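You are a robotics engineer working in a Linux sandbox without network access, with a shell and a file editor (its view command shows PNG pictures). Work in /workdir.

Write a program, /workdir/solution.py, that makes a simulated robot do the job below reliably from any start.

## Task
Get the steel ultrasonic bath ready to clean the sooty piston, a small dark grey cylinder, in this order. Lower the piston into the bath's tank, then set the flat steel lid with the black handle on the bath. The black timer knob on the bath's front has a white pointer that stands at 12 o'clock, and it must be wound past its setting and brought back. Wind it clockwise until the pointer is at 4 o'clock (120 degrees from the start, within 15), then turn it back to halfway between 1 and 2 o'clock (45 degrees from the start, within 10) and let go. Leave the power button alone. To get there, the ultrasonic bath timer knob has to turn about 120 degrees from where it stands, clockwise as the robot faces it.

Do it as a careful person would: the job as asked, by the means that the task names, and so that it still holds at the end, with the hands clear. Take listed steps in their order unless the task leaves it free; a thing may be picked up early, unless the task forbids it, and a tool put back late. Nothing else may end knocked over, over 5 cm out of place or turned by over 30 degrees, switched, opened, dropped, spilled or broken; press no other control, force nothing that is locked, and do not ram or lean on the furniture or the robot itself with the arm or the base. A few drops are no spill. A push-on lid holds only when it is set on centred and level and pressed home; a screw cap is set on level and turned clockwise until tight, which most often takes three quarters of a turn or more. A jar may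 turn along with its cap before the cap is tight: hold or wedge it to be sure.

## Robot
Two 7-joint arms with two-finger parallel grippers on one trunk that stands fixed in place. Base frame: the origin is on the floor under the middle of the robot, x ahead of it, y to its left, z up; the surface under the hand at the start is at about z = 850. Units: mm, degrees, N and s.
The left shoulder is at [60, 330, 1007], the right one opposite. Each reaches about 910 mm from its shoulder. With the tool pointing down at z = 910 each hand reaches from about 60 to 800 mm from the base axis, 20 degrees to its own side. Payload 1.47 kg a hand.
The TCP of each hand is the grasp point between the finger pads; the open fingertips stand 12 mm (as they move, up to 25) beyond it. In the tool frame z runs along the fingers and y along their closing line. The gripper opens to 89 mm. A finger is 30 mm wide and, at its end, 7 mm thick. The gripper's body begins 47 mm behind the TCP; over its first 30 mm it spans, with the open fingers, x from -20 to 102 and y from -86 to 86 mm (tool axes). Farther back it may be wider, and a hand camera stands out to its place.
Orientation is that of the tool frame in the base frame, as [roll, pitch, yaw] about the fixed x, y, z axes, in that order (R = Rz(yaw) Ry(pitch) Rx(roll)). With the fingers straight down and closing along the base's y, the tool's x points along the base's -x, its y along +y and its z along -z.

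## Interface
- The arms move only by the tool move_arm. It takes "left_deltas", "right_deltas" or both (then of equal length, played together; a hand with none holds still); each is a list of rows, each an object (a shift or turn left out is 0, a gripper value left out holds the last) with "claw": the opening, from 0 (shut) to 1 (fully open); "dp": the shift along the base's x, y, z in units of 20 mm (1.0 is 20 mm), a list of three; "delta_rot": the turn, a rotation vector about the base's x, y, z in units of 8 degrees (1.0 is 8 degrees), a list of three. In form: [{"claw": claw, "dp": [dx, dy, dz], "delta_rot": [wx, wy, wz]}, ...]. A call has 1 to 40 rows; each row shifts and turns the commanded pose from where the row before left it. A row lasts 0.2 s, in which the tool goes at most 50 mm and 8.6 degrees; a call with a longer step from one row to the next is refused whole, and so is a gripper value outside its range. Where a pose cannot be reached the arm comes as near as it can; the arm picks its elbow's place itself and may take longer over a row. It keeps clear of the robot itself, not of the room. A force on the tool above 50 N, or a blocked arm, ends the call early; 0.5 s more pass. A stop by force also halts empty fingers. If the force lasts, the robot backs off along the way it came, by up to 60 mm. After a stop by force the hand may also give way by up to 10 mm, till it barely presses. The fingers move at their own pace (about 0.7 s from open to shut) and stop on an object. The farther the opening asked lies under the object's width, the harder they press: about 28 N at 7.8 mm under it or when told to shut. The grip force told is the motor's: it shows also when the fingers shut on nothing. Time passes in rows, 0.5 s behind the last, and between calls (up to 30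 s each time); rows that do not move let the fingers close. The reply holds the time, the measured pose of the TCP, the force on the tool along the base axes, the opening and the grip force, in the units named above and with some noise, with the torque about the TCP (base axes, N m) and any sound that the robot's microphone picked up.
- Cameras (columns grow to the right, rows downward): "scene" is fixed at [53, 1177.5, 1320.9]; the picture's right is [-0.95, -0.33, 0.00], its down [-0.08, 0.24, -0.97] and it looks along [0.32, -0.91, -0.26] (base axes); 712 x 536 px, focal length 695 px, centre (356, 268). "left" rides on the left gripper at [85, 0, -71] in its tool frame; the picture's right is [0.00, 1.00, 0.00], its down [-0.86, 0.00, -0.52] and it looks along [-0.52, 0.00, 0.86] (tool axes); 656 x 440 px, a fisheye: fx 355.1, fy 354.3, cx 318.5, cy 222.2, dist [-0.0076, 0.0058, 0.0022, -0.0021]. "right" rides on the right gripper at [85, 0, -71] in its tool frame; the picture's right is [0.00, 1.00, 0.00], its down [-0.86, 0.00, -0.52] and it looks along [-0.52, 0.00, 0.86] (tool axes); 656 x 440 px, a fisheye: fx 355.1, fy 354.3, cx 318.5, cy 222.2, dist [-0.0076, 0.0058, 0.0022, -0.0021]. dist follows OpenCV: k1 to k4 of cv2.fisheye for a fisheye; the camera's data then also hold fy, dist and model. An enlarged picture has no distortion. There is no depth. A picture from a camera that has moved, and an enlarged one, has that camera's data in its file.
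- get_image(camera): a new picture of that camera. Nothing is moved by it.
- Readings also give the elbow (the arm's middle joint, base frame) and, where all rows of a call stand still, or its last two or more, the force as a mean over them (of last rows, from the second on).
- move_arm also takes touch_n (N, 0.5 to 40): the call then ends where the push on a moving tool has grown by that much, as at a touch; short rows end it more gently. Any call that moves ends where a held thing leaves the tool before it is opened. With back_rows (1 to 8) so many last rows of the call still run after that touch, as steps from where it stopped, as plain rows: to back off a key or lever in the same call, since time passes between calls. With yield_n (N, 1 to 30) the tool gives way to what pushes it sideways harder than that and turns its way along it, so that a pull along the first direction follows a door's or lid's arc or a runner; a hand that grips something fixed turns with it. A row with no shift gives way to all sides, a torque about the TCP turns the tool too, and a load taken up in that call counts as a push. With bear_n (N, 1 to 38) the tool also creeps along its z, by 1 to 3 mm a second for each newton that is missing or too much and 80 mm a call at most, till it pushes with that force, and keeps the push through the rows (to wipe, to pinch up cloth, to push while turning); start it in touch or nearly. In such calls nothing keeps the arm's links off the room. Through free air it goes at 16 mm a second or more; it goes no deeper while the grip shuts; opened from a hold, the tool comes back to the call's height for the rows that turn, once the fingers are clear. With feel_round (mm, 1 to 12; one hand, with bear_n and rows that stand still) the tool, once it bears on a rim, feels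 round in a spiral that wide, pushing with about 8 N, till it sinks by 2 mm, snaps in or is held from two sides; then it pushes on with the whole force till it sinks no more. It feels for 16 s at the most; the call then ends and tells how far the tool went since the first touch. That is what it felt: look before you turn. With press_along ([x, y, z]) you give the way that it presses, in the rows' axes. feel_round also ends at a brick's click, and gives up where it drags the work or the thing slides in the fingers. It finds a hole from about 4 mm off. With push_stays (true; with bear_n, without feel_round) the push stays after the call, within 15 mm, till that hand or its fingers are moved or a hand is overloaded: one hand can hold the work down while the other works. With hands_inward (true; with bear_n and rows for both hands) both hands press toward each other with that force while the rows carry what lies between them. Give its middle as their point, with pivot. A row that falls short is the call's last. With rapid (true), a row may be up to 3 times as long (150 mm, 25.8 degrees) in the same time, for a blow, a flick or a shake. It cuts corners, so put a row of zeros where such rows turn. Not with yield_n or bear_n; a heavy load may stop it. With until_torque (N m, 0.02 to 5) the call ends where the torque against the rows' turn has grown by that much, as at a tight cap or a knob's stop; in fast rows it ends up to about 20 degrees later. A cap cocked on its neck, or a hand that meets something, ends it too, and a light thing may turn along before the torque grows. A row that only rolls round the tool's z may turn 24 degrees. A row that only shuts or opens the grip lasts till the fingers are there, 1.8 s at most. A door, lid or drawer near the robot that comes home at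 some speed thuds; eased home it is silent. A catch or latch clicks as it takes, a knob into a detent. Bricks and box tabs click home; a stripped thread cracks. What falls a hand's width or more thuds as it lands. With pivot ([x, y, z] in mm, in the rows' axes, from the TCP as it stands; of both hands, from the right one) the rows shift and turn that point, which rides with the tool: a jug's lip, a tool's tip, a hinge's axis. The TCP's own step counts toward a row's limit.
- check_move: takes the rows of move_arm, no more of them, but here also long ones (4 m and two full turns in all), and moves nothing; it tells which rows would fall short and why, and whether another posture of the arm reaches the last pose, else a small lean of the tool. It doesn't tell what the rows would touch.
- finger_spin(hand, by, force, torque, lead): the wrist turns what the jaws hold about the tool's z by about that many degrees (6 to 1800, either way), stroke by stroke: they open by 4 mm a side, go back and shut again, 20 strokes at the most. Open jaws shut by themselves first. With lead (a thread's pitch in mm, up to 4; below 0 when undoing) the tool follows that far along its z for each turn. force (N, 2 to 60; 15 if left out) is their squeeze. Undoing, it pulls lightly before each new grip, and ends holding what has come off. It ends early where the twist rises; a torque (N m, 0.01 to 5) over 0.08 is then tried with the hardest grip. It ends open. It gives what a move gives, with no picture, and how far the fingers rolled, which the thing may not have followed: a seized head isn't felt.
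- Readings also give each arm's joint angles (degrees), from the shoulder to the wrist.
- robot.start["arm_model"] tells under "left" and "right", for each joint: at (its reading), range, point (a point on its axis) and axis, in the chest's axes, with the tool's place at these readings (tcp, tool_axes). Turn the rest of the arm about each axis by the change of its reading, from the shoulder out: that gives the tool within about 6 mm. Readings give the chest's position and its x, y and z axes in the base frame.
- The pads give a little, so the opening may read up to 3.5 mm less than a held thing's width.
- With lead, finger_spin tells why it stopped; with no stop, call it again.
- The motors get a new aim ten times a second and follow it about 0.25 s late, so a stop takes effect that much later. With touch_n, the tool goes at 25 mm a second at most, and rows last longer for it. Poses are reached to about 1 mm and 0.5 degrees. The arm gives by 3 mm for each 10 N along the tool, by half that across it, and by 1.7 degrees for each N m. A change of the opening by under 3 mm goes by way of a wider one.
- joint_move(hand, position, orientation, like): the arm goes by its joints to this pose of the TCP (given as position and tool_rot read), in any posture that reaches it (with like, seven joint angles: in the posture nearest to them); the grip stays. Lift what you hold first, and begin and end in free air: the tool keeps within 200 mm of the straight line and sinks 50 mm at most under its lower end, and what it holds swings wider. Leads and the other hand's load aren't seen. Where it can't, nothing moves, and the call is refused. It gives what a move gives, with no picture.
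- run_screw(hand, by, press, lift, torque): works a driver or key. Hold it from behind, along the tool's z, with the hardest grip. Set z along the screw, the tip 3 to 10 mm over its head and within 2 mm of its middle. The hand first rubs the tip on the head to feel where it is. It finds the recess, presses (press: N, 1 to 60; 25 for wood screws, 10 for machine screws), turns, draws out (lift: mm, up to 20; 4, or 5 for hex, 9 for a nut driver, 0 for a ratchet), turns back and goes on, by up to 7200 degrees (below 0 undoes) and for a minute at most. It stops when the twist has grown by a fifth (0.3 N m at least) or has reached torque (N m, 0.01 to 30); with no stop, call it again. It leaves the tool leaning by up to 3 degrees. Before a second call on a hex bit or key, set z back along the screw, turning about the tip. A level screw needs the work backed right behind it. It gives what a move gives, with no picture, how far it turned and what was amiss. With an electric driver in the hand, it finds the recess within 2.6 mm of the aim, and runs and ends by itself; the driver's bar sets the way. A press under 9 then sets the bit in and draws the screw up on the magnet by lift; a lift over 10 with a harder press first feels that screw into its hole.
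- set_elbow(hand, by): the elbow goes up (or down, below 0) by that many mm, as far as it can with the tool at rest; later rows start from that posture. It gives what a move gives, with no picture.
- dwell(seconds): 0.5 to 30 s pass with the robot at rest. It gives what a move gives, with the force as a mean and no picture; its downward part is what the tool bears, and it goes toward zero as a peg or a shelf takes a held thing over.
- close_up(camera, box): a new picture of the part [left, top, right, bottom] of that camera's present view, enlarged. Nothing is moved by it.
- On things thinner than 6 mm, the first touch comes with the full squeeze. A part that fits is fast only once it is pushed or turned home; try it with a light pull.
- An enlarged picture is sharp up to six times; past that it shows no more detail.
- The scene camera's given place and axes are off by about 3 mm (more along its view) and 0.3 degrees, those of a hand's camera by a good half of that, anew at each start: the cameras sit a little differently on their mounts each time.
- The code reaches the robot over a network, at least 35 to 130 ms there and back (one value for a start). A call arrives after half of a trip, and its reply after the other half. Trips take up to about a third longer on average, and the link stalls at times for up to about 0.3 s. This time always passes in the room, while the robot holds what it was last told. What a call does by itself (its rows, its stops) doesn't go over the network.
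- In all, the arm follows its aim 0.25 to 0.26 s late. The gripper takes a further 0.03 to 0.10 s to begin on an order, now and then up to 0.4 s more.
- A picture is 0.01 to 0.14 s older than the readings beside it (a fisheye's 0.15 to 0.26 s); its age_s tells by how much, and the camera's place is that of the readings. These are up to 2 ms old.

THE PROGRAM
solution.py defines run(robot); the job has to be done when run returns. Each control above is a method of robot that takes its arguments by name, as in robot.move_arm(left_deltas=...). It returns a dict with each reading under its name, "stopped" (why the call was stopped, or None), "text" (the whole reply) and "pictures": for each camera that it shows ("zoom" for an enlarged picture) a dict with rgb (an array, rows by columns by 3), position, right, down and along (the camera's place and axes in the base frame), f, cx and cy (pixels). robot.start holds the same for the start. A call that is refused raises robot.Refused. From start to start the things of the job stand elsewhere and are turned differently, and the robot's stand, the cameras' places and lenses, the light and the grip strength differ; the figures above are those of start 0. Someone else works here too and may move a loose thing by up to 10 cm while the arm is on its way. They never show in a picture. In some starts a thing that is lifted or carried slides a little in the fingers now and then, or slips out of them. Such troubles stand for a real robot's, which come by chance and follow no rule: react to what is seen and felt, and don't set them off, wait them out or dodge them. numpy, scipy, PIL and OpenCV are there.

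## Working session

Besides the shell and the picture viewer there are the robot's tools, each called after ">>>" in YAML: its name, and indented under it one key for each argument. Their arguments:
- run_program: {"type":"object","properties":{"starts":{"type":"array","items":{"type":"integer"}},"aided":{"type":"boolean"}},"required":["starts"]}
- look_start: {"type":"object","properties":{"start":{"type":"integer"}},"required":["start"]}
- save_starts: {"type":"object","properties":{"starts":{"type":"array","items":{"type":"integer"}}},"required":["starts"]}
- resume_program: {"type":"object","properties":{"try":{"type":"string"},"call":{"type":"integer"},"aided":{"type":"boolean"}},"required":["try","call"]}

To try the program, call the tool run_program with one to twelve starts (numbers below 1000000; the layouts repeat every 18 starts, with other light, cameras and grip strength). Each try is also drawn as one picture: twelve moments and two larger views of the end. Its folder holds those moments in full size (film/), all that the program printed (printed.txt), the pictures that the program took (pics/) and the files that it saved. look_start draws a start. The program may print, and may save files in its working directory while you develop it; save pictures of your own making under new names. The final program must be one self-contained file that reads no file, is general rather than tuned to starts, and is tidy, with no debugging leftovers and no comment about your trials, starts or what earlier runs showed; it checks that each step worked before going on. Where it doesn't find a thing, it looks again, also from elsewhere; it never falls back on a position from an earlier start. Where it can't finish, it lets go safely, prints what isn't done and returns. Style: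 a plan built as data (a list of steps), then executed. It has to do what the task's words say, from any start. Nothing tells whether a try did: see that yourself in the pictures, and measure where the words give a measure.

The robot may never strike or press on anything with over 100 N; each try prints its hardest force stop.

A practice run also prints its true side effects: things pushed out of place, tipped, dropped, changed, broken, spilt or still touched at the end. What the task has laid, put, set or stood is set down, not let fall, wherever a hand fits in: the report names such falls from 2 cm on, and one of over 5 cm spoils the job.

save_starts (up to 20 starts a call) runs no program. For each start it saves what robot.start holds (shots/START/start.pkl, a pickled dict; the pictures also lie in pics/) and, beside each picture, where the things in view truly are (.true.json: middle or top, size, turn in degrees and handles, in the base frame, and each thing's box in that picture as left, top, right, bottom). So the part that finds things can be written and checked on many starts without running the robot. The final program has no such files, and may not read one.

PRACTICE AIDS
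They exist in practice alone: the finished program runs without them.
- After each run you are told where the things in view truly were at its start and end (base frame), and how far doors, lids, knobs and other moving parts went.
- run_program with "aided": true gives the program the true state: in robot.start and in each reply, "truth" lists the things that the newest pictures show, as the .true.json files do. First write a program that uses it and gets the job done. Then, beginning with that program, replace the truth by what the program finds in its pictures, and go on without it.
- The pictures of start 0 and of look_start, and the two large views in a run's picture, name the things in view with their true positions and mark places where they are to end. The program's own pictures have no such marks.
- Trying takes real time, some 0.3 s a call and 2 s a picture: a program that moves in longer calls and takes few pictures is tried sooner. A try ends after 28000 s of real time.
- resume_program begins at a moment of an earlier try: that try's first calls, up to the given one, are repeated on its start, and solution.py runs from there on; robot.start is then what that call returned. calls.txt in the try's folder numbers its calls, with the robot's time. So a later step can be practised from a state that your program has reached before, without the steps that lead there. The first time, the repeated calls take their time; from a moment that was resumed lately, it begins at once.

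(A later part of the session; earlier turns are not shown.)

```bash
cd /workdir/dev && cat p0_head.py p1_core.py
```

```text
"""Ready the ultrasonic bath: piston into the tank, lid on, timer wound and brought back.

Lengths are in mm and angles in degrees. A pose is a 4 x 4 matrix in the base frame.
"""
from collections import Counter, namedtuple
from functools import partial
from itertools import product

import cv2
import numpy as np
from scipy import ndimage
from scipy.spatial.transform import Rotation

BENCH = 850.0

# The blank plate that the robot's arms stand on, below the bench's edge; what rolls off the bench may land on it.
MOUNT, MOUNT_FRONT = 740.0, 165.0

# The bath's frame: origin in the middle of the rim, x from the front to the back, z up.
BATH_HEIGHT = 180.0
BATH_HALF = np.array([88.0, 135.0])
TANK_HALF = np.array([60.0, 107.0])
TANK_DEPTH = 120.0
KNOB_AT = np.array([-88.0, -34.0, -148.0])
KNOB_RADIUS, KNOB_LENGTH = 11.0, 16.0
DISPLAY_AT, DISPLAY_HALF = np.array([-89.0, 47.0, -148.5]), np.array([14.0, 30.0])
BUTTON_AT = np.array([-91.0, -95.0, -154.0])

# The lid's frame: origin in the middle of its underside, y along the handle.
LID_HALF = np.array([84.0, 131.0])
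LID_THICK = 3.0
BAR_HEIGHT, BAR_WIDTH = 25.0, 8.0

# The piston's frame: origin in its middle, z up; when it lies on its side, y is along its axis.
PISTON_RADIUS, PISTON_HEIGHT = 20.0, 47.0

FULL_OPENING = 89.0
ELBOW_STRAIGHT = 22.0
HANDS = ("left", "right")


class Trouble(Exception):
    """A step did not work out; the text says what was seen or felt, and any views show how things stand now."""

    def __init__(self, text, views=()):
        super().__init__(text)
        self.views = views


class Blocked(Trouble):
    """The hand met something, could not get there or cannot see from there; another way may do better."""


# ---------------------------------------------------------------- geometry

def shift(x=0.0, y=0.0, z=0.0):
    pose = np.eye(4)
    pose[:3, 3] = x, y, z
    return pose


def turn(axis, degrees):
    pose = np.eye(4)
    pose[:3, :3] = Rotation.from_euler(axis, degrees, degrees=True).as_matrix()
    return pose


def placed(x, y, z, yaw):
    return shift(x, y, z) @ turn("z", yaw)


def downward(lean=0.0):
    """Fingers down, camera on the +x side; a lean swings the fingertips toward +x."""
    return turn("y", -lean) @ turn("x", 180)


def raised(pose, by):
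    return shift(z=by) @ pose


def backed(pose, by):
    return pose @ shift(z=-by)


def carry(pose, points):
    """Points of a pose's own frame in the outer frame; poses may be stacked."""
    return points @ np.swapaxes(pose[..., :3, :3], -1, -2) + pose[..., None, :3, 3]


def heading(vector):
    return float(np.degrees(np.arctan2(vector[1], vector[0])))


def apart(pose, other):
    """The level distance between two poses."""
    return float(np.linalg.norm(pose[:2, 3] - other[:2, 3]))


def within(pose, frame, half):
    return bool((np.abs((pose[:3, 3] - frame[:3, 3]) @ frame[:3, :2]) < half).all())


def wrapped(angle, period=360.0):
    return (angle + period / 2) % period - period / 2


def difference(start, end):
    """The shift and the rotation vector that take one pose to another."""
    spin = Rotation.from_matrix(end[:3, :3] @ start[:3, :3].T).as_rotvec(degrees=True)
    return end[:3, 3] - start[:3, 3], spin


def subdivided(route, step, step_degrees):
    """The poses along a route, after its first, in steps no longer than those given."""
    poses = []
    for start, end in zip(route, route[1:]):
        move, spin = difference(start, end)
        count = int(np.ceil(max(np.linalg.norm(move) / step, np.linalg.norm(spin) / step_degrees, 1e-6)))
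        for part in np.arange(1, count + 1) / count:
            pose = shift(*(start[:3, 3] + part * move))
            pose[:3, :3] = Rotation.from_rotvec(part * spin, degrees=True).as_matrix() @ start[:3, :3]
            poses.append(pose)
    return poses


def box_points(xs, ys, zs, spacing=12.0):
    """Points on the edges of a box."""
    axes = [np.linspace(low, high, 2 + int(abs(high - low) / spacing)) for low, high in (xs, ys, zs)]
    grid = np.stack(np.meshgrid(*axes), -1).reshape(-1, 3)
    on_side = sum(np.isin(grid[:, i], (axis[0], axis[-1])) for i, axis in enumerate(axes))
    return grid[on_side >= 2]


def fingertip(opening):
    """How far the fingertips stand beyond the TCP."""
    return 25.0 - 13.0 * (opening / FULL_OPENING) ** 2.6


def finger_points(opening):
    tip, half = fingertip(opening), opening / 2
    one = np.vstack([box_points((-15.5, 15.5), (half, half + 7), (tip - 10, tip)),
                     box_points((-10, 10), (half, half + 14), (tip - 55, tip - 10))])
    return np.vstack([one, one * (1, -1, 1)])


def hand_points(opening):
    """The outline of the gripper, its camera and the wrist in the tool frame."""
    knuckle, back = 54 + 0.39 * opening, -38 - 0.3 * opening
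    return np.vstack([
        finger_points(opening),
        box_points((-8, 8), (-knuckle, knuckle), (back - 10, back + 5)),
        box_points((-22, 22), (-51, 51), (-70, -47)),
        box_points((-29, 29), (-51, 51), (-120, -85)),
        box_points((-38, 38), (-48, 48), (-250, -135), 30),
        box_points((-53, -30), (-16, 16), (-116, -80), 5),
        carry(shift(85, 0, -71) @ turn("y", -31), box_points((-13, 13), (-14, 14), (-26, 0))),
    ])


def bath_gap(points):
    """The distance from points in the bath's frame to the bath's walls, rim and knob."""
    side, up = np.abs(points[..., :2]), points[..., 2]
    outside = np.linalg.norm(np.maximum(side - BATH_HALF, 0), axis=-1) + np.minimum((side - BATH_HALF).max(-1), 0)
    across = np.maximum(outside, (TANK_HALF - side).min(-1))
    to_knob = np.linalg.norm(points - KNOB_AT + (KNOB_LENGTH / 2, 0, 0), axis=-1) - KNOB_RADIUS - 3
    return np.minimum(np.where((up > 0) & (across > 0), np.hypot(up, across), np.maximum(up, across)), to_knob)


# ---------------------------------------------------------------- kinematics

class Arm:
    """One arm's joints, for judging routes before they are driven."""

    def __init__(self, start, name):
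        model = start["arm_model"][name]
        chest = np.array(start["chest axes"])
        origin = np.array(start["chest position"])
        self.at = np.array(model["at"])
        self.low, self.high = np.array(model["range"]).T
        self.low[3] = ELBOW_STRAIGHT
        self.points = np.array(model["point"]) @ chest + origin
        self.axes = np.array(model["axis"]) @ chest
        self.axes /= np.linalg.norm(self.axes, axis=1, keepdims=True)
        self.tool = shift(*(np.array(model["tcp"]) @ chest + origin))
        self.tool[:3, :3] = Rotation.from_matrix((np.array(model["tool_axes"]) @ chest).T).as_matrix()
        self.shoulder = self.points[0]

    def bearing(self, point):
        return heading(point[:2] - self.shoulder[:2])

    def forward(self, joints):
        """Tool poses and Jacobians (metres, radians) for a stack of joint angles."""
        chain = np.tile(np.eye(4), (len(joints), 1, 1))
        points, axes = [], []
        for point, axis, change in zip(self.points, self.axes, (joints - self.at).T):
            points.append(chain[:, :3, :3] @ point + chain[:, :3, 3])
            axes.append(chain[:, :3, :3] @ axis)
            link = np.tile(np.eye(4), (len(joints), 1, 1))
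            link[:, :3, :3] = Rotation.from_rotvec(np.outer(change, axis), degrees=True).as_matrix()
            link[:, :3, 3] = point - link[:, :3, :3] @ point
            chain = chain @ link
        tool = chain @ self.tool
        points, axes = np.stack(points, 1), np.stack(axes, 1)
        linear = np.cross(axes, tool[:, None, :3, 3] - points) / 1000
        return tool, np.concatenate([linear, axes], 2).transpose(0, 2, 1)

    def solve(self, joints, targets, rounds):
        """Damped least squares from the joints given, easing off the joints' limits."""
        for left in range(rounds, -1, -1):
            tool, jacobian = self.forward(joints)
            spin = Rotation.from_matrix(targets[:, :3, :3] @ tool[:, :3, :3].transpose(0, 2, 1)).as_rotvec()
            error = np.hstack([(targets[:, :3, 3] - tool[:, :3, 3]) / 1000, spin])
            if not left:
                return joints, np.linalg.norm(error * (1000, 1000, 1000, 300, 300, 300), axis=1)
            inverse = jacobian.transpose(0, 2, 1) @ np.linalg.inv(
                jacobian @ jacobian.transpose(0, 2, 1) + 1e-4 * np.eye(6))
            ease = 0.2 * (np.maximum(self.low + 35 - joints, 0) - np.maximum(joints - self.high + 35, 0))
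            wish = np.radians(ease)[..., None] * (left > 1)
            step = np.degrees(wish + inverse @ (error[..., None] - jacobian @ wish))[..., 0]
            step /= np.maximum(np.abs(step).max(1, keepdims=True) / 15, 1)
            joints = np.clip(joints + step, self.low, self.high)

    def postures(self, poses, swing):
        """Elbow-up joint angles for each pose, the elbow swung aside by about the angle given."""
        bearings = [self.bearing(pose[:3, 3] - 150 * pose[:3, 2]) for pose in poses]
        joints = np.tile([0.0, -10, 0, 95, 0, 80, 0], (len(poses), 1))
        joints[:, 0] = (np.array(bearings) + swing) * np.sign(self.axes[0, 2])
        joints[:, 2] = -swing * np.sign(self.axes[0, 2])
        joints[:, 1] -= abs(swing) / 3
        tools, _ = self.forward(joints)
        own = tools[:, :3, :3].transpose(0, 2, 1) @ poses[:, :3, :3]
        roll = np.degrees(np.arctan2(own[:, 1, 0] - own[:, 0, 1], own[:, 0, 0] + own[:, 1, 1]))
        joints[:, 6] = np.clip(roll * np.sign(self.axes[6] @ self.tool[:3, 2]), -160, 160)
        return self.solve(joints, poses, 25)[0]

    def follow(self, routes):
        """For each route: the best joints to begin it with, and the least margin to a joint's limit on it."""
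        paths = [[route[0]] + subdivided(route, 50, 15) for route in routes]
        length = max(map(len, paths))
        paths = np.array([path + path[-1:] * (length - len(path)) for path in paths])
        swings = (0, -60, 60)
        first = np.vstack([self.postures(paths[:, 0], swing) for swing in swings])
        joints, margin = first, np.full(len(first), np.inf)
        for targets in np.tile(paths, (len(swings), 1, 1, 1)).transpose(1, 0, 2, 3):
            joints, miss = self.solve(joints, targets, 4)
            room = np.minimum(joints - self.low, self.high - joints).min(1)
            margin = np.minimum(margin, np.where(miss < 2, room, -miss))
        margin, first = margin.reshape(len(swings), -1), first.reshape(len(swings), -1, 7)
        best, each = (np.minimum(margin, 25) - np.abs(swings)[:, None] / 20).argmax(0), np.arange(len(routes))
        return first[best, each], margin[best, each]


# ---------------------------------------------------------------- measuring edges in pictures

TONES = np.array([[1 / 3, 1 / 3, 1 / 3], [1.6, 0, -1.6], [-0.8, 1.6, -0.8]], np.float32)
LIGHT = 0
TRIALS = np.random.default_rng(0).uniform(-1, 1, (2500, 6)) * (np.arange(2500) > 0)[:, None]

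Fit = namedtuple("Fit", "pose match seen")


class View:
    """A picture as log brightness and two log colour ratios, with its camera. Hidden parts read NaN."""

    def __init__(self, picture, offset=0.0, hidden=()):
        self.position = picture["position"] + offset
        self.axes = np.array([picture[key] for key in ("right", "down", "along")])
        self.focal = np.array([picture["f"], picture.get("fy", picture["f"])])
        self.centre = np.array([picture["cx"], picture["cy"]]) - 0.5
        self.fisheye = picture["dist"] if picture.get("model") == "fisheye" else None
        self.tones = np.log(cv2.GaussianBlur(picture["rgb"].astype(np.float32), (0, 0), 0.7) + 12) @ TONES.T
        mask = np.zeros(self.tones.shape[:2], np.uint8)
        for points in hidden:
            pixels = np.clip(self.pixels(points), -5000, 5000).astype(np.int32)
            cv2.fillConvexPoly(mask, cv2.convexHull(pixels), 1)
        self.tones[cv2.dilate(mask, np.ones((5, 5))) > 0] = np.nan

    def pixels(self, points):
        local = (points - self.position) @ self.axes.T
        if self.fisheye is None:
            return self.centre + self.focal * local[..., :2] / np.maximum(local[..., 2:], 1e-3)
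        aside = np.linalg.norm(local[..., :2], axis=-1, keepdims=True) + 1e-9
        angle = np.minimum(np.arctan2(aside, local[..., 2:]), 1.4)
        bent = angle * np.polyval([*self.fisheye[::-1], 1], angle ** 2)
        return self.centre + self.focal * local[..., :2] / aside * bent

    def at(self, pixels):
        grid = pixels.astype(np.float32).reshape(-1, pixels.shape[-2], 2)
        tones = cv2.remap(self.tones, grid, None, cv2.INTER_LINEAR, borderValue=(np.nan,) * 3)
        return tones.reshape(*pixels.shape[:-1], 3)

    def sample(self, points):
        return self.at(self.pixels(points))

    def eye(self, pose):
        """The camera's place in a thing's own frame."""
        return (self.position - pose[:3, 3]) @ pose[:3, :3]


def pieces(curve, count):
    """A curve, given as a function on 0..1, as short pieces of five points each."""
    return curve(((np.arange(count)[:, None] + np.linspace(0.1, 0.9, 5)) / count)[..., None])


def line(start, end, count):
    return pieces(lambda part: (1 - part) * np.array(start) + part * np.array(end), count)


def arc(radius, height, count, first=0.0, last=360.0):
    def curve(part):
        angle = np.radians(first + part * (last - first))
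        return np.concatenate([radius * np.cos(angle), radius * np.sin(angle), np.full_like(angle, height)], -1)
    return pieces(curve, count)


def rectangle(half, height, length, corner=4.0):
    x, y = half
    sides = [line((x, corner - y, 0), (x, y - corner, 0), max(round(2 * y / length), 1)),
             line((corner - x, y, 0), (x - corner, y, 0), max(round(2 * x / length), 1))]
    return np.vstack(sides + [side * (-1, -1, 1) for side in sides]) + (0, 0, height)


def nudged(pose, change):
    """A pose shifted along and turned about its own axes."""
    step = shift(*change[:3])
    step[:3, :3] = Rotation.from_rotvec(change[3:], degrees=True).as_matrix()
    return pose @ step


def edge_normals(view, edges):
    pixels = view.pixels(edges)
    along = np.gradient(pixels, axis=1)
    return pixels, along[..., ::-1] * (1, -1) / (np.linalg.norm(along, axis=-1, keepdims=True) + 1e-9)


def edge_strength(view, edges, reach):
    """For each piece, how clear an edge (0 to 1) lies at each whole pixel within reach beside it."""
    pixels, normals = edge_normals(view, edges)
    offsets = np.arange(-reach - 1, reach + 2)[:, None]
    profile = view.at(pixels[:, :, None] + normals[:, :, None] * offsets).mean(1)
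    contrast = np.linalg.norm(profile[:, 2:] - profile[:, :-2], axis=-1)
    return contrast / (contrast + 0.2)


def fit(outline, pose, views, spread, rounds=6):
    """Shift and turn a pose, within about the spread, till its outline lies on the pictures' edges."""
    spread = np.array(spread, float)
    for _ in range(rounds):
        trials, total = TRIALS * spread, np.zeros(len(TRIALS))
        for view in views:
            edges = outline(view.eye(pose))
            pixels, normals = edge_normals(view, carry(pose, edges))
            moved = view.pixels(carry(np.array([nudged(pose, unit) for unit in np.eye(6)]), edges[:, 2]))
            slope = ((moved - pixels[:, 2]) * normals[:, 2]).sum(-1)
            inside = np.isfinite(view.at(pixels)).all((1, 2))
            if not inside.any():
                continue
            offsets = (trials @ slope[:, inside]).T
            reach = min(int(np.abs(offsets).max()) + 3, 150)
            strength = np.nan_to_num(edge_strength(view, carry(pose, edges[inside]), reach), nan=0.15)
            strength = ndimage.gaussian_filter1d(strength, max(offsets.std() / 5, 0.5), axis=1)
            rows = np.broadcast_to(np.arange(len(offsets))[:, None], offsets.shape)
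            grid = np.stack([offsets + reach, rows], -1).astype(np.float32)
            total += cv2.remap(strength, grid, None, cv2.INTER_LINEAR).sum(0)
        total -= 0.1 * (TRIALS ** 2).sum(1)
        pose = nudged(pose, trials[np.argsort(-total)[:5]].mean(0))
        spread *= 0.55
    return judge(outline, pose, views)


def judge(outline, pose, views):
    """How far edges on the outline stand out from their surroundings, and how much of it is in sight."""
    gains, shares = [np.zeros(0)], []
    for view in views:
        strength = edge_strength(view, carry(pose, outline(view.eye(pose))), 7)
        on = strength[:, 6:9].max(1)
        beside = np.nan_to_num(np.median(strength[:, [0, 1, 2, -3, -2, -1]], axis=1), nan=0.2)
        gains.append((on - beside)[np.isfinite(on)])
        shares.append(np.isfinite(on).mean())
    gains = np.concatenate(gains)
    return Fit(pose, np.minimum(gains, 0.35).sum() / 0.35 / max(len(gains), 1), max(shares))
```

```bash
cd /workdir/dev && cat p1_things.py p2_hand.py
```

```text
# ---------------------------------------------------------------- what the things look like

def pads_outline(eye):
    """The open fingers' silhouette, in the tool frame."""
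    one = np.vstack([line((-12, 44.5, 11.6), (11, 44.5, 11.6), 5), line((-14.3, 44.5, 9), (-14.3, 44.5, -18), 4),
                     line((15, 52, 9), (15, 53.2, -18), 5), line((15, 46.5, 11.6), (15, 50.5, 11.6), 1)])
    return np.vstack([one, one * (1, -1, 1)])


def finger_hulls(opening):
    """Convex parts of the gripper that its own camera sees, in the tool frame."""
    tip, half = fingertip(opening), opening / 2
    parts = [box_points((-15.5, 15.5), (half - 0.5, half + 10), (tip - 37, tip + 0.5)),
             box_points((-12, 12), (half + 2, half + 24), (tip - 62, tip - 33)),
             box_points((-12, 12), (min(half, 20), half + 45), (-70, tip - 50))]
    return parts + [part * (1, -1, 1) for part in parts] + [box_points((-22, 22), (-60, 60), (-70, -45))]


def cylinder_outline(eye, radius, low, high, count):
    """The silhouette of a cylinder round the z axis."""
    aside, toward = np.hypot(eye[0], eye[1]), heading(eye)
    if aside <= radius:
        return arc(radius, np.clip(eye[2], low, high), count)
    half = np.degrees(np.arccos(radius / aside))
    parts = []
    for height, faces_eye in ((low, eye[2] < low), (high, eye[2] > high)):
        first, last = (half, 360 - half) if faces_eye else (-half, half)
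        parts.append(arc(radius, height, round(count * (last - first) / 360), toward + first, toward + last))
    flank = round(count * (high - low) / (2 * np.pi * radius) * aside / np.linalg.norm(eye))
    for side in (toward - half, toward + half):
        parts.append(carry(turn("z", side), line((radius, 0, low), (radius, 0, high), flank)))
    return np.vstack(parts)


def standing_outline(eye):
    """The piston's skirt is a little slimmer than its widest part, and its edges are rounded."""
    return cylinder_outline(eye, PISTON_RADIUS - 0.9, -PISTON_HEIGHT / 2 + 0.2, PISTON_HEIGHT / 2 - 1.2, 16)


def upended_outline(eye):
    """Upside down, the piston shows its hollow inside a thin rim."""
    body = cylinder_outline(eye, PISTON_RADIUS - 0.5, -PISTON_HEIGHT / 2 + 1.2, PISTON_HEIGHT / 2, 16)
    return np.vstack([body, arc(PISTON_RADIUS - 3.7, PISTON_HEIGHT / 2, 12)])


def outline_in(frame, outline, eye):
    """The outline of a thing that stands at a pose within another frame."""
    return carry(frame, outline((eye - frame[:3, 3]) @ frame[:3, :3]))


def lying_outline(eye):
    return outline_in(turn("x", 90), standing_outline, eye)


PLATE = rectangle(LID_HALF, LID_THICK, 22)
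BEND = carry(shift(0, 28, 12.5) @ turn("y", -90), arc(11, 0, 2, 0, 90))
HANDLE = np.vstack([line((0, -28, 23.5), (0, 28, 23.5), 3), BEND, BEND * (1, -1, 1)])


def handle_outline(eye):
    across = np.cross(np.gradient(HANDLE, axis=1), eye - HANDLE)
    across *= 3.4 / np.linalg.norm(across, axis=-1, keepdims=True)
    return np.vstack([HANDLE + across, HANDLE - across])


def lid_outline(eye):
    return np.vstack([PLATE, handle_outline(eye)])


def rim_outline(eye):
    return np.vstack([rectangle(BATH_HALF - 0.5, -1.5, 25, 8), rectangle(TANK_HALF, -1.5, 25)])


def on_front(middle, half):
    """A rectangle, high by wide, on the bath's front."""
    return carry(shift(*middle) @ turn("y", 90), rectangle(half, 0, 10, 1))


def bath_outline(eye):
    if eye[0] > -BATH_HALF[0] - 60:
        return rim_outline(eye)
    corners = [line((-BATH_HALF[0], y, -10), (-BATH_HALF[0], y, -160), 6) for y in (-BATH_HALF[1], BATH_HALF[1])]
    front = np.vstack([on_front(DISPLAY_AT, DISPLAY_HALF), *corners])
    return np.vstack([front, rim_outline(eye)]) if eye[2] > 30 else front


def knob_outline(eye):
    """The knob's silhouette. Its frame: origin where it meets the bath, x into the bath, z along the pointer."""
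    return outline_in(turn("y", -90), lambda eye: cylinder_outline(eye, KNOB_RADIUS, 0, KNOB_LENGTH, 14), eye)


def pointer_outline(eye):
    return np.vstack([line((-KNOB_LENGTH - 1, y, 4), (-KNOB_LENGTH - 1, y, 10), 6) for y in (-1.15, 1.15)])


# How the piston may rest. Its light (a range) and its tint are its tones relative to the brown bench's.
Stance = namedtuple("Stance", "outline height plan_view yaws light tint")
ROUND, OBLONG = arc(PISTON_RADIUS, PISTON_HEIGHT / 2, 12), rectangle((PISTON_RADIUS, PISTON_HEIGHT / 2), 4, 10, 0)
STANDING = Stance(standing_outline, PISTON_HEIGHT, ROUND, [0], (-0.7, 0.0), (-0.45, 0.03))
UPENDED = Stance(upended_outline, PISTON_HEIGHT, ROUND, [0], (-1.7, -0.85), (-0.16, 0.06))
LYING = Stance(lying_outline, 2 * PISTON_RADIUS, OBLONG, range(-90, 90, 10), (-0.7, 0.6), (-0.45, 0.03))


# ---------------------------------------------------------------- finding the things

WORKSPACE = (475, 0), (525, 1000)
MOUNT_AREA = (45, 0), (105, 240)
Sighting = namedtuple("Sighting", "pose match stance")


def tone(views, pose, points):
    """The median tones at points of a thing, in each view that shows some of them."""
    samples = [view.sample(carry(pose, points.reshape(-1, 3))) for view in views]
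    samples = [sample[np.isfinite(sample[:, 0])] for sample in samples]
    return np.array([np.median(sample, 0) if len(sample) else [np.nan] * 3 for sample in samples])


def contrast(views, pose, inner, outer):
    """By how much the tones at one set of points exceed those at another; zero where that isn't seen."""
    steps = tone(views, pose, inner) - tone(views, pose, outer)
    steps = steps[np.isfinite(steps[:, 0])]
    return steps.mean(0) if len(steps) else np.zeros(3)


def candidates(edges, height, views, middle, reach, yaws, count, cell=4.0):
    """Level poses near a middle at which the views' edges look most like a flat outline."""
    rim = int(np.abs(edges[..., :2]).max() * 1.5 / cell) + 2
    xs, ys = (at + cell * np.arange(-half, half + 1) for at, half in zip(middle, np.array(reach) // cell + rim))
    grid = np.stack(np.meshgrid(xs, ys, [height + edges[..., 2].mean()], indexing="ij"), -1)[:, :, 0]
    field = np.zeros(grid.shape[:2], np.complex64)
    for view in views:
        along_x, along_y = np.nan_to_num(np.gradient(view.sample(grid), axis=(0, 1)))
        squares = (along_x + 1j * along_y) ** 2
        field += (ndimage.gaussian_filter(squares.sum(-1), 0.8)
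                  / (ndimage.gaussian_filter(np.abs(squares).sum(-1), 0.8) + 0.004))
    field, scores = np.dstack([field.real, field.imag]), []
    for yaw in yaws:
        points = carry(turn("z", yaw), edges)[..., :2]
        normals = np.gradient(points, axis=1) @ (1j, -1)
        pattern = np.zeros((2 * rim + 1,) * 2, np.complex64)
        np.add.at(pattern, tuple(np.round(points / cell + rim).astype(int).T), (normals / np.abs(normals)).T ** 2)
        scores.append(cv2.matchTemplate(field, np.dstack([pattern.real, pattern.imag]), cv2.TM_CCORR))
    best, which = np.max(scores, 0), np.argmax(scores, 0)
    peaks = np.argwhere(best == ndimage.maximum_filter(best, 5))
    peaks = peaks[np.argsort(-best[tuple(peaks.T)])[:count]]
    return [placed(xs[i + rim], ys[j + rim], height, yaws[which[i, j]]) for i, j in peaks]


def best_of(fits):
    return max((found for found in fits if found), key=lambda found: found.match, default=None)


def seek_bath(views):
    """The bath: a double rim, and under it a front with a dark display and a white button."""
    fits = []
    for pose in candidates(rim_outline(None), BENCH + BATH_HEIGHT, views, *WORKSPACE, range(-90, 90, 3), 8):
        facing = pose @ turn("z", 180 * (pose[:2, 0] @ pose[:2, 3] < 0))
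        found = fit(bath_outline, facing, views, (10, 10, 0, 0, 0, 3))
        display, button = (contrast(views, found.pose, on_front(at, half), on_front(at + (0, 0, 35), (7, 14)))[LIGHT]
                           for at, half in ((DISPLAY_AT, (7, 24)), (BUTTON_AT, (2, 2))))
        if found.match > 0.6 and found.seen > 0.35 and display < -0.5 and button > 0.15:
            fits.append(found)
    return best_of(fits)


def bench_behind(view, points, bath):
    """The tones seen toward some points, leaving out those where the bath stands behind them."""
    rays = points.reshape(-1, 3) - view.position
    ground = view.position + rays * (BENCH - view.position[2]) / rays[:, 2:]
    open_bench = (np.abs((ground - bath[:3, 3]) @ bath[:3, :2]) > BATH_HALF + 3).any(1)
    tones = view.sample(ground)
    return tones[open_bench & np.isfinite(tones[:, 0])]


def piston_colours(views, pose, stance, bath):
    """How well the colours fit a grey thing with brown bench all round it: about 0.5 if well, else less."""
    if pose[2, 3] < BENCH:
        return 0.6
    ratings = []
    ground = carry(pose, np.vstack([arc(radius, -stance.height / 2, 8) for radius in (45, 65, 85)]))
    for view, body in zip(views, tone(views, pose, arc(10, 12, 6))):
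        ring = bench_behind(view, carry(pose, 1.5 * stance.outline(view.eye(pose) / 1.5)), bath)
        around = bench_behind(view, ground, bath)
        if len(ring) and len(around) and np.isfinite(body[LIGHT]):
            bench = np.median(around, 0)
            light, tint = (body - bench)[LIGHT], (body - bench)[1:]
            clutter = min(np.percentile(np.linalg.norm((ring - bench)[:, 1:], axis=1), 80), 0.25)
            ratings.append(0.9 - 2 * (np.linalg.norm(tint - stance.tint) + clutter
                                      + abs(light - np.clip(light, *stance.light))))
    return np.mean(ratings) if ratings else -1.0


def piston_near(views, pose, stance, spread):
    found = fit(stance.outline, pose, views, (spread, spread, 0, 0, 0, 2 * spread * (stance is LYING)))
    return found._replace(match=found.match * (found.seen > 0.6))


def seek_piston(views, floor, area, rate, least):
    """The piston and its stance on a floor: where the outline's match and a further rating add up best."""
    sightings = []
    for stance in (STANDING, UPENDED, LYING):
        for pose in candidates(stance.plan_view, floor + stance.height / 2, views, *area, stance.yaws, 30, 3.0):
            if rate(views, pose, stance) > least - 1.1:
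                found = piston_near(views, pose, stance, 8)
                match = found.match * found.seen + rate(views, found.pose, stance)
                sightings.append(Sighting(found.pose, match, stance))
    return best_of(sighting for sighting in sightings if sighting.match > least)


def clearest(views, pose, outline, reach):
    """The mean strength of the clearest edges within some pixels of an outline."""
    found = np.concatenate([edge_strength(view, carry(pose, outline(view.eye(pose))), reach).max(1) for view in views])
    return found[np.isfinite(found)].sum() / max(np.isfinite(found).sum(), 1)


def lid_near(views, pose):
    """A blank plate with a handle near this pose: level or, on the bench, propped up on something."""
    found = fit(lid_outline, pose, views, (8, 8, 0, 0, 0, 3))
    if 0.3 < found.match < 0.85 and pose[2, 3] < BENCH + BATH_HEIGHT / 2:
        propped = found
        for _ in range(2):
            propped = fit(lid_outline, propped.pose, views, (8, 8, 12, 5, 5, 2), 7)
        if propped.match > found.match + 0.1 and propped.pose[2, 3] > BENCH:
            found = propped
    handle = clearest(views, found.pose, handle_outline, 1)
    plate = clearest(views, found.pose, lambda eye: rectangle(TANK_HALF, LID_THICK, 25), 5)
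    return found if found.match > 0.66 and found.seen > 0.55 and handle > plate + 0.15 else None


def seek_lid(views, bath):
    """The lid, on the bench or on the bath."""
    poses = candidates(PLATE, BENCH, views, *WORKSPACE, range(-90, 90, 3), 4)
    poses += candidates(PLATE, bath[2, 3], views, bath[:2, 3], (90, 90), range(-90, 90, 3), 3)
    return best_of(lid_near(views, pose) for pose in poses)


def knob_near(view, knob, spread):
    found = fit(knob_outline, knob, [view], (0, spread, spread, 0, 0, 0))
    if found.match < 0.6 or found.seen < 0.4:
        raise Blocked("the timer knob is not to be seen where it was expected")
    return found.pose


def pointer_angle(view, knob):
    """Degrees from 12 o'clock, clockwise as the robot faces the knob."""
    knob = knob_near(view, knob, 3)
    angles = np.arange(-60, 300, 3)
    dials = np.array([knob @ turn("x", angle) for angle in angles])
    stripes = np.array([[(-KNOB_LENGTH - 1, y, z) for z in np.linspace(4.5, 8.5, 5)] for y in (-2.6, 0, 2.6)])
    light = np.nan_to_num(view.sample(carry(dials, stripes.reshape(-1, 3)))[..., LIGHT]).reshape(-1, 3, 5)
    ridge = np.median(light[:, 1] - np.maximum(light[:, 0], light[:, 2]), axis=1)
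    if ridge.max() < 0.1:
        raise Blocked("the knob's pointer cannot be made out")
    dial = fit(pointer_outline, dials[ridge.argmax()], [view], (0, 1.5, 0, 10, 0, 0), 8).pose
    twist = Rotation.from_matrix(knob[:3, :3].T @ dial[:3, :3]).as_rotvec(degrees=True)[0]
    return float(wrapped(twist - 120) + 120)


# ---------------------------------------------------------------- driving a hand

READY_HEIGHT = BENCH + 290

# Farther right than this, a shelf may hang over the bench, and the wrist has to stay low.
SHELF_SIDE = -300.0


def ready_above(pose):
    return raised(pose, max(READY_HEIGHT - pose[2, 3], 0))


class Hand(Arm):
    """One arm as it is driven: its commanded pose, its readings and its camera."""

    def __init__(self, robot, name):
        super().__init__(robot.start, name)
        self.robot, self.name = robot, name
        self.camera_error = np.zeros(3)
        self.parked_from = None
        self.read(robot.start)
        self.aim = self.pose

    @property
    def parked(self):
        return self.parked_from is not None

    def call(self, control, **arguments):
        try:
            return getattr(self.robot, control)(**arguments)
        except self.robot.Refused as refusal:
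            raise Blocked(f"{control} was refused for the {self.name} hand: {refusal}") from None

    def read(self, reply):
        self.pose = shift(*reply[self.name + "_position"])
        self.pose[:3, :3] = Rotation.from_euler("xyz", reply[self.name + "_tool_rot"], degrees=True).as_matrix()
        self.opening = reply[self.name + "_grip_width"]
        self.squeeze = reply[self.name + "_gripper_force"]
        self.joints = np.array(reply[self.name + "_joint angles"])

    def calibrate(self, picture):
        """Measure how far the camera is from its given place, by where it sees the open fingers."""
        fingers = fit(pads_outline, self.pose, [View(picture)], (6, 6, 6, 0, 0, 0), 7)
        if fingers.match > 0.6:
            self.camera_error = (self.pose[:3, 3] - fingers.pose[:3, 3]) @ self.pose[:3, :3]

    def view(self, picture=None, held=()):
        """What the camera sees past the fingers and past what they hold."""
        picture = picture or self.call("get_image", camera=self.name)["pictures"][self.name]
        hidden = [carry(self.pose, part) for part in (*finger_hulls(self.opening), *held)]
        return View(picture, self.pose[:3, :3] @ self.camera_error, hidden)

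    def rows(self, route, step, step_degrees):
        poses = [self.aim] + subdivided([self.aim, *route], step, step_degrees)
        steps = (difference(*pair) for pair in zip(poses, poses[1:]))
        return [{"dp": (move / 20).tolist(), "delta_rot": (spin / 8).tolist()} for move, spin in steps]

    def play(self, rows, **options):
        """Run rows; return why they were stopped, or None."""
        self.parked_from = None
        for first in range(0, len(rows), 40):
            reply = self.call("move_arm", **{self.name + "_deltas": rows[first:first + 40]}, **options)
            self.read(reply)
            if reply["stopped"]:
                self.aim = self.pose
                if "left the tool" in reply["stopped"]:
                    raise Trouble(f"it slipped out of the {self.name} hand")
                return reply["stopped"]
        return None

    def arrive(self, goal):
        """Put a part of each miss down to the commanded pose, so that no error builds up over many calls."""
        self.aim = shift(*0.3 * (self.pose - goal)[:3, 3]) @ goal

    def move(self, *route, step=40.0, step_degrees=8.0):
        """Go through free air and come to rest at the route's end."""
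        stopped = self.play(self.rows(route, step, step_degrees) + [{}, {}])
        if stopped:
            raise Blocked(f"the {self.name} hand was stopped: {stopped}")
        self.arrive(route[-1])
        miss, twist = map(np.linalg.norm, difference(self.pose, route[-1]))
        if miss > 8 or twist > 4:
            self.aim = self.pose
            raise Blocked(f"the {self.name} hand fell short by {miss:.0f} mm and {twist:.0f} degrees")

    def feel(self, *route, force=5.0, step=4.0):
        """Go slowly along a route; tell whether a touch ended it."""
        if self.play(self.rows(route, step, 3.0), touch_n=force):
            return True
        self.arrive(route[-1])
        return False

    def distance_to(self, pose):
        return np.linalg.norm(pose[:3, 3] - self.pose[:3, 3])

    def grip(self, opening):
        self.play([{"claw": opening / FULL_OPENING}])

    def holds(self, width, within=4.0):
        return abs(self.opening - width) < within

    def rest(self, seconds=0.5):
        self.read(self.call("dwell", seconds=seconds))

    def can_drive(self, route):
        reply = self.call("check_move", **{self.name + "_deltas": self.rows(route, 1000, 90)})
        return "would fall short" not in reply["text"]

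    def swing_to(self, pose, joints):
        """Go to a pose in free air, in the posture nearest to the joint angles given."""
        if self.parked:
            self.move(self.parked_from, step=50)
        angles = Rotation.from_matrix(pose[:3, :3]).as_euler("xyz", degrees=True)
        reply = self.call("joint_move", hand=self.name, position=pose[:3, 3].tolist(),
                          orientation=angles.tolist(), like=joints.tolist())
        self.read(reply)
        self.aim = self.pose
        if reply["stopped"]:
            raise Blocked(f"the {self.name} arm was stopped: {reply['stopped']}")

    def withdraw(self):
        """Back out along the fingers, then go up and toward the shoulder, to where the air is free."""
        rise = READY_HEIGHT - self.aim[2, 3]
        if rise > 5:
            out = backed(self.aim, min(rise, 140))
            reach = out[:2, 3] - self.shoulder[:2]
            self.move(out, shift(*reach * min(480 / np.linalg.norm(reach) - 1, 0)) @ ready_above(out), step=25)

    def outlook(self, point, stand_off):
        """A pose high over the bench from which the camera sees a point clear of the fingers."""
        reach = np.linalg.norm(point[:2] - self.shoulder[:2])
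        out = np.clip(reach - stand_off, 280, 470)
        height = BENCH + (310 if point[1] < SHELF_SIDE or point[2] < BENCH else 370)
        lean = np.clip(heading((height + 90 - point[2], reach - out - 55)) + 18, 0, 55)
        return placed(*self.shoulder[:2], height, self.bearing(point)) @ shift(out) @ downward(lean)

    def park(self):
        """Draw the hand back beside the robot, out of the other one's way."""
        if self.parked:
            return
        side = np.sign(self.shoulder[1])
        inward, outward = (self.shoulder[:2] + offset for offset in ((300, -60 * side), (110, 300 * side)))
        yaw = heading(self.pose[:2, 0]) - self.bearing(self.pose[:3, 3])
        if abs(self.joints[6]) > 100 or self.pose[2, 2] > -0.95:
            yaw = 0.0
        route = [placed(*spot, BENCH + height, self.bearing(spot) + yaw) @ downward()
                 for spot, height in ((inward, 300), (outward, 265))]
        joints, _ = self.follow([route])
        self.swing_to(route[0], joints[0])
        self.move(route[1], step=50)
        self.parked_from = route[0]
```

```bash
cd /workdir/dev && cat p3_plan.py
```

```text
# ---------------------------------------------------------------- choosing grasps

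# A way to handle a thing. Its route is a function of the bath's pose and the thing's, so that
# it can be laid anew after each closer look.
Way = namedtuple("Way", "hand kind route width clearance cost")
PistonRoute = namedtuple("PistonRoute", "ready hover take lift front over inside put away")
MovingRoute = namedtuple("MovingRoute", "ready hover take lift front put")
LidRoute = namedtuple("LidRoute", "ready hover take clear lift front over low put out look")
KnobRoute = namedtuple("KnobRoute", "ready look take back forth")

PISTON_ROOM, PISTON_RELEASE = 26.0, 14.0
HANDLE_OPENING = 24.0
KNOB_OPENING = 2 * KNOB_RADIUS + 12
STROKE = 44.0


def gap_to_bath(bath, poses, points):
    return bath_gap(carry(np.linalg.inv(bath) @ np.array(poses), points)).min()


def gap_to_bench_edge(take, points):
    """For a grasp below the bench: how far the hand, coming and going, stays on the robot's side of it."""
    if take[2, 3] > BENCH:
        return np.inf
    swept = carry(np.array([take, backed(take, 60)]), points)
    return MOUNT_FRONT - swept[swept[..., 2] < BENCH + 10, 0].max()


def ranked(ways, bath, thing, blocked):
    """The ways that the arms can follow, best first, each with the joints to begin it with."""
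    rated = []
    for name in HANDS:
        own = [way for way in ways if way.hand.name == name and way.clearance > 2]
        if not own:
            continue
        for way, joints, margin in zip(own, *own[0].hand.follow([list(way.route(bath, thing)) for way in own])):
            if margin > 2:
                score = np.sqrt(min(margin / 25, 1)) + np.sqrt(min(way.clearance / 12, 1))
                rated.append((score - way.cost - 0.5 * blocked[name, way.kind], way, joints))
    return [(way, joints) for _, way, joints in sorted(rated, key=lambda entry: -entry[0])]


def tank_spot(bath, hand, grasp, width, height):
    """Where on the tank's floor the piston, held by this grasp, leaves the most room, and that room."""
    points = carry(grasp, hand_points(width + PISTON_RELEASE))
    facing = wrapped(hand.bearing(bath[:3, 3]) - heading(bath[:3, 0]))
    spots = np.array([placed(x, y, height / 2 - TANK_DEPTH, yaw) for x, y, yaw in product(
        range(14, 37, 2), (-15, 0, 15), (0, facing / 2, facing, facing * 1.5))])
    behind = PISTON_RADIUS if PISTON_HEIGHT in (width, height) else PISTON_HEIGHT / 2
    room = np.minimum(bath_gap(carry(spots, points)).min(1), TANK_HALF[0] - behind - spots[:, 0, 3])
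    reach = np.linalg.norm((bath @ spots)[:, :2, 3] - hand.shoulder[:2], axis=1)
    best = np.argmax(room - 0.02 * reach - 0.05 * np.abs(spots[:, 1, 3]))
    return spots[best], room[best]


def piston_route(yaw, grasp, spot, bath, piston):
    take, put = piston @ turn("z", yaw) @ grasp, bath @ spot @ grasp
    over, facing = PISTON_HEIGHT / 2 + 25, heading(spot[:3, 0])
    front = bath @ placed(-150, 0, over, facing) @ grasp
    return PistonRoute(
        ready=ready_above(take), hover=raised(take, 110), take=take,
        lift=raised(take, bath[2, 3] + over - piston[2, 3]), front=front,
        over=bath @ placed(-12, spot[1, 3], over, facing) @ turn("y", -6) @ grasp,
        inside=backed(put, 40), put=put, away=ready_above(front))


def piston_grips(hand, piston, stance):
    """For each width that the piston offers, the hand's headings in the piston's frame."""
    if stance is LYING:
        return {PISTON_HEIGHT: [0, 180], 2 * PISTON_RADIUS: [-90, 90]}
    ahead = hand.bearing(piston[:3, 3]) - heading(piston[:3, 0])
    return {2 * PISTON_RADIUS: [ahead + aside for aside in (0, -45, 45, -90, 90, -135, 135)]}


def piston_ways(hands, bath, piston, stance):
    """Grasps from above, leaning so far that the hand's camera stays off the rim."""
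    ways = []
    for hand, (lean, depth) in product(hands, ((13, 25), (17, 24), (21, 21), (21, 24), (24, 18))):
        grasp = shift(z=stance.height / 2 - depth) @ downward(lean) @ shift(lean / 2.2, 0, -fingertip(40))
        for width, yaws in piston_grips(hand, piston, stance).items():
            if stance is LYING and width < PISTON_HEIGHT and depth <= PISTON_RADIUS + 3:
                continue
            spot, room = tank_spot(bath, hand, grasp, width, stance.height)
            points = hand_points(width + PISTON_ROOM)
            for number, yaw in enumerate(yaws):
                route = partial(piston_route, yaw, grasp, spot)
                take = route(bath, piston).take
                aside = wrapped(heading(take[:2, 0]) - hand.bearing(piston[:3, 3]))
                beside_bath = carry(np.linalg.inv(bath) @ take, points)[:, 0].max() > -BATH_HALF[0] - 15
                gap = min(gap_to_bath(bath, [take], points) / 2, gap_to_bench_edge(take, points))
                ways.append(Way(hand, ("piston", width, number), route, width, clearance=min(room, gap),
                                cost=lean / 100 + abs(aside) / 900 + 0.5 * beside_bath))
    return ways


def moving_route(grasp, spot, rise, bath, piston):
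    take = piston @ grasp
    put = shift(*(spot - piston)[:3, 3]) @ take
    lift = raised(take, put[2, 3] + rise - take[2, 3])
    return MovingRoute(ready_above(take), raised(take, 110), take, lift, raised(put, rise), put)


def moving_ways(hands, bath, piston, stance, first_place):
    """Grasps for drawing the piston low from the bath's wall, or else for carrying it back to its first place."""
    spot, rise = first_place, 200
    if within(piston, bath, BATH_HALF + 100):
        spot, rise = bath @ shift(-BATH_HALF[0] - 115, np.clip((np.linalg.inv(bath) @ piston)[1, 3], -60, 0)), 8
    spot, ways = shift(*spot[:2, 3], BENCH + stance.height / 2), []
    for hand, lean in product(hands, (0, 15, 25, 35, 45)):
        for width, yaws in piston_grips(hand, piston, stance).items():
            points = hand_points(width + PISTON_ROOM)
            for number, yaw in enumerate(yaws):
                grasp = turn("z", yaw) @ downward(lean) @ shift(z=6 - fingertip(width))
                route = partial(moving_route, grasp, spot, rise)
                poses = route(bath, piston)
                gap = gap_to_bath(bath, [poses.take, poses.hover, poses.put], points) / 1.5
                ways.append(Way(hand, ("moving", width, number), route, width,
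                                clearance=min(gap, gap_to_bench_edge(poses.take, points)),
                                cost=(lean if piston[2, 3] > BENCH else -lean) / 200))
    return ways


def lid_grasp(side, tip, lean):
    """The deepest grasp of the handle that keeps the fingers off the plate, in the lid's frame."""
    grasp = shift(z=BAR_HEIGHT) @ turn("y", -tip) @ turn("z", side) @ downward(lean)
    lowest = carry(grasp, finger_points(HANDLE_OPENING))[:, 2].min()
    return grasp @ shift(z=(LID_THICK + 3.5 - lowest) / grasp[2, 2])


def lid_route(flip, grasp, shoulders, bath, lid):
    """The lid comes in from the front and a little from the left, and is centred just over the rim."""
    take = lid @ turn("z", flip) @ grasp
    hover, put = backed(take, 110) @ shift(25), bath @ grasp
    ending = raised(put, 8), put, backed(put, 40), bath @ shift(-110, 0, 115) @ grasp @ shift(25)
    if lid[2, 3] > bath[2, 3] - 20:
        return LidRoute(ready_above(hover), hover, take, *[raised(take, 8)] * 4, *ending)
    away = min((lid[:2, 3] - shoulder[:2] for shoulder in shoulders), key=np.linalg.norm)
    away *= max(340 / np.linalg.norm(away) - 1, 0)
    level = placed(*(lid[:2, 3] + away), bath[2, 3] + 30, heading(lid[:3, 0]) + flip)
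    return LidRoute(ready_above(hover), hover, take, raised(take, 25), level @ grasp,
                    bath @ shift(-210, 25, 30) @ grasp, bath @ shift(0, 25, 30) @ grasp, *ending)


def lid_ways(hands, bath, lid):
    ways = []
    slants = (0, 0), (14, 0), (24, 0), (24, 12), (24, -12), (32, 0), (32, 12), (32, -12)
    for hand, flip, side, (tip, lean) in product(hands, (0, 180), (-90, 90), slants):
        route = partial(lid_route, flip, lid_grasp(side, tip, lean), [other.shoulder for other in hands])
        poses = route(bath, lid)
        swing = abs(wrapped(heading(lid[:3, 0]) + flip - heading(bath[:3, 0])))
        if swing < 45 or lid[2, 3] < bath[2, 3] - 20:
            gap = min(gap_to_bath(bath, [poses.hover], hand_points(FULL_OPENING)),
                      gap_to_bath(bath, [poses.take], hand_points(HANDLE_OPENING)))
            ways.append(Way(hand, ("lid", flip, side), route, BAR_WIDTH,
                            clearance=gap, cost=tip / 100 + abs(lean) / 100 + swing / 900))
    return ways


def knob_route(pitch, bath, knob):
    """The fingers come slanting from above; the camera, under them, faces the pointer."""
    grasp = downward(90 - pitch) @ turn("z", 180)
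    fingers = carry(grasp, finger_points(2 * KNOB_RADIUS))
    grasp = shift(-3.5 - fingers[:, 0].max(), 0, -18 - fingers[:, 2].min()) @ grasp
    return KnobRoute(
        ready=ready_above(knob @ shift(-100) @ grasp), look=knob @ shift(-45) @ grasp, take=knob @ grasp,
        back=knob @ turn("x", -STROKE / 2) @ grasp, forth=knob @ turn("x", STROKE / 2) @ grasp)


def knob_ways(hands):
    return [Way(hand, ("knob", pitch), partial(knob_route, pitch), 2 * KNOB_RADIUS, 12, (pitch - 45) / 200)
            for hand, pitch in product(hands, (45, 52, 59, 66))]
```

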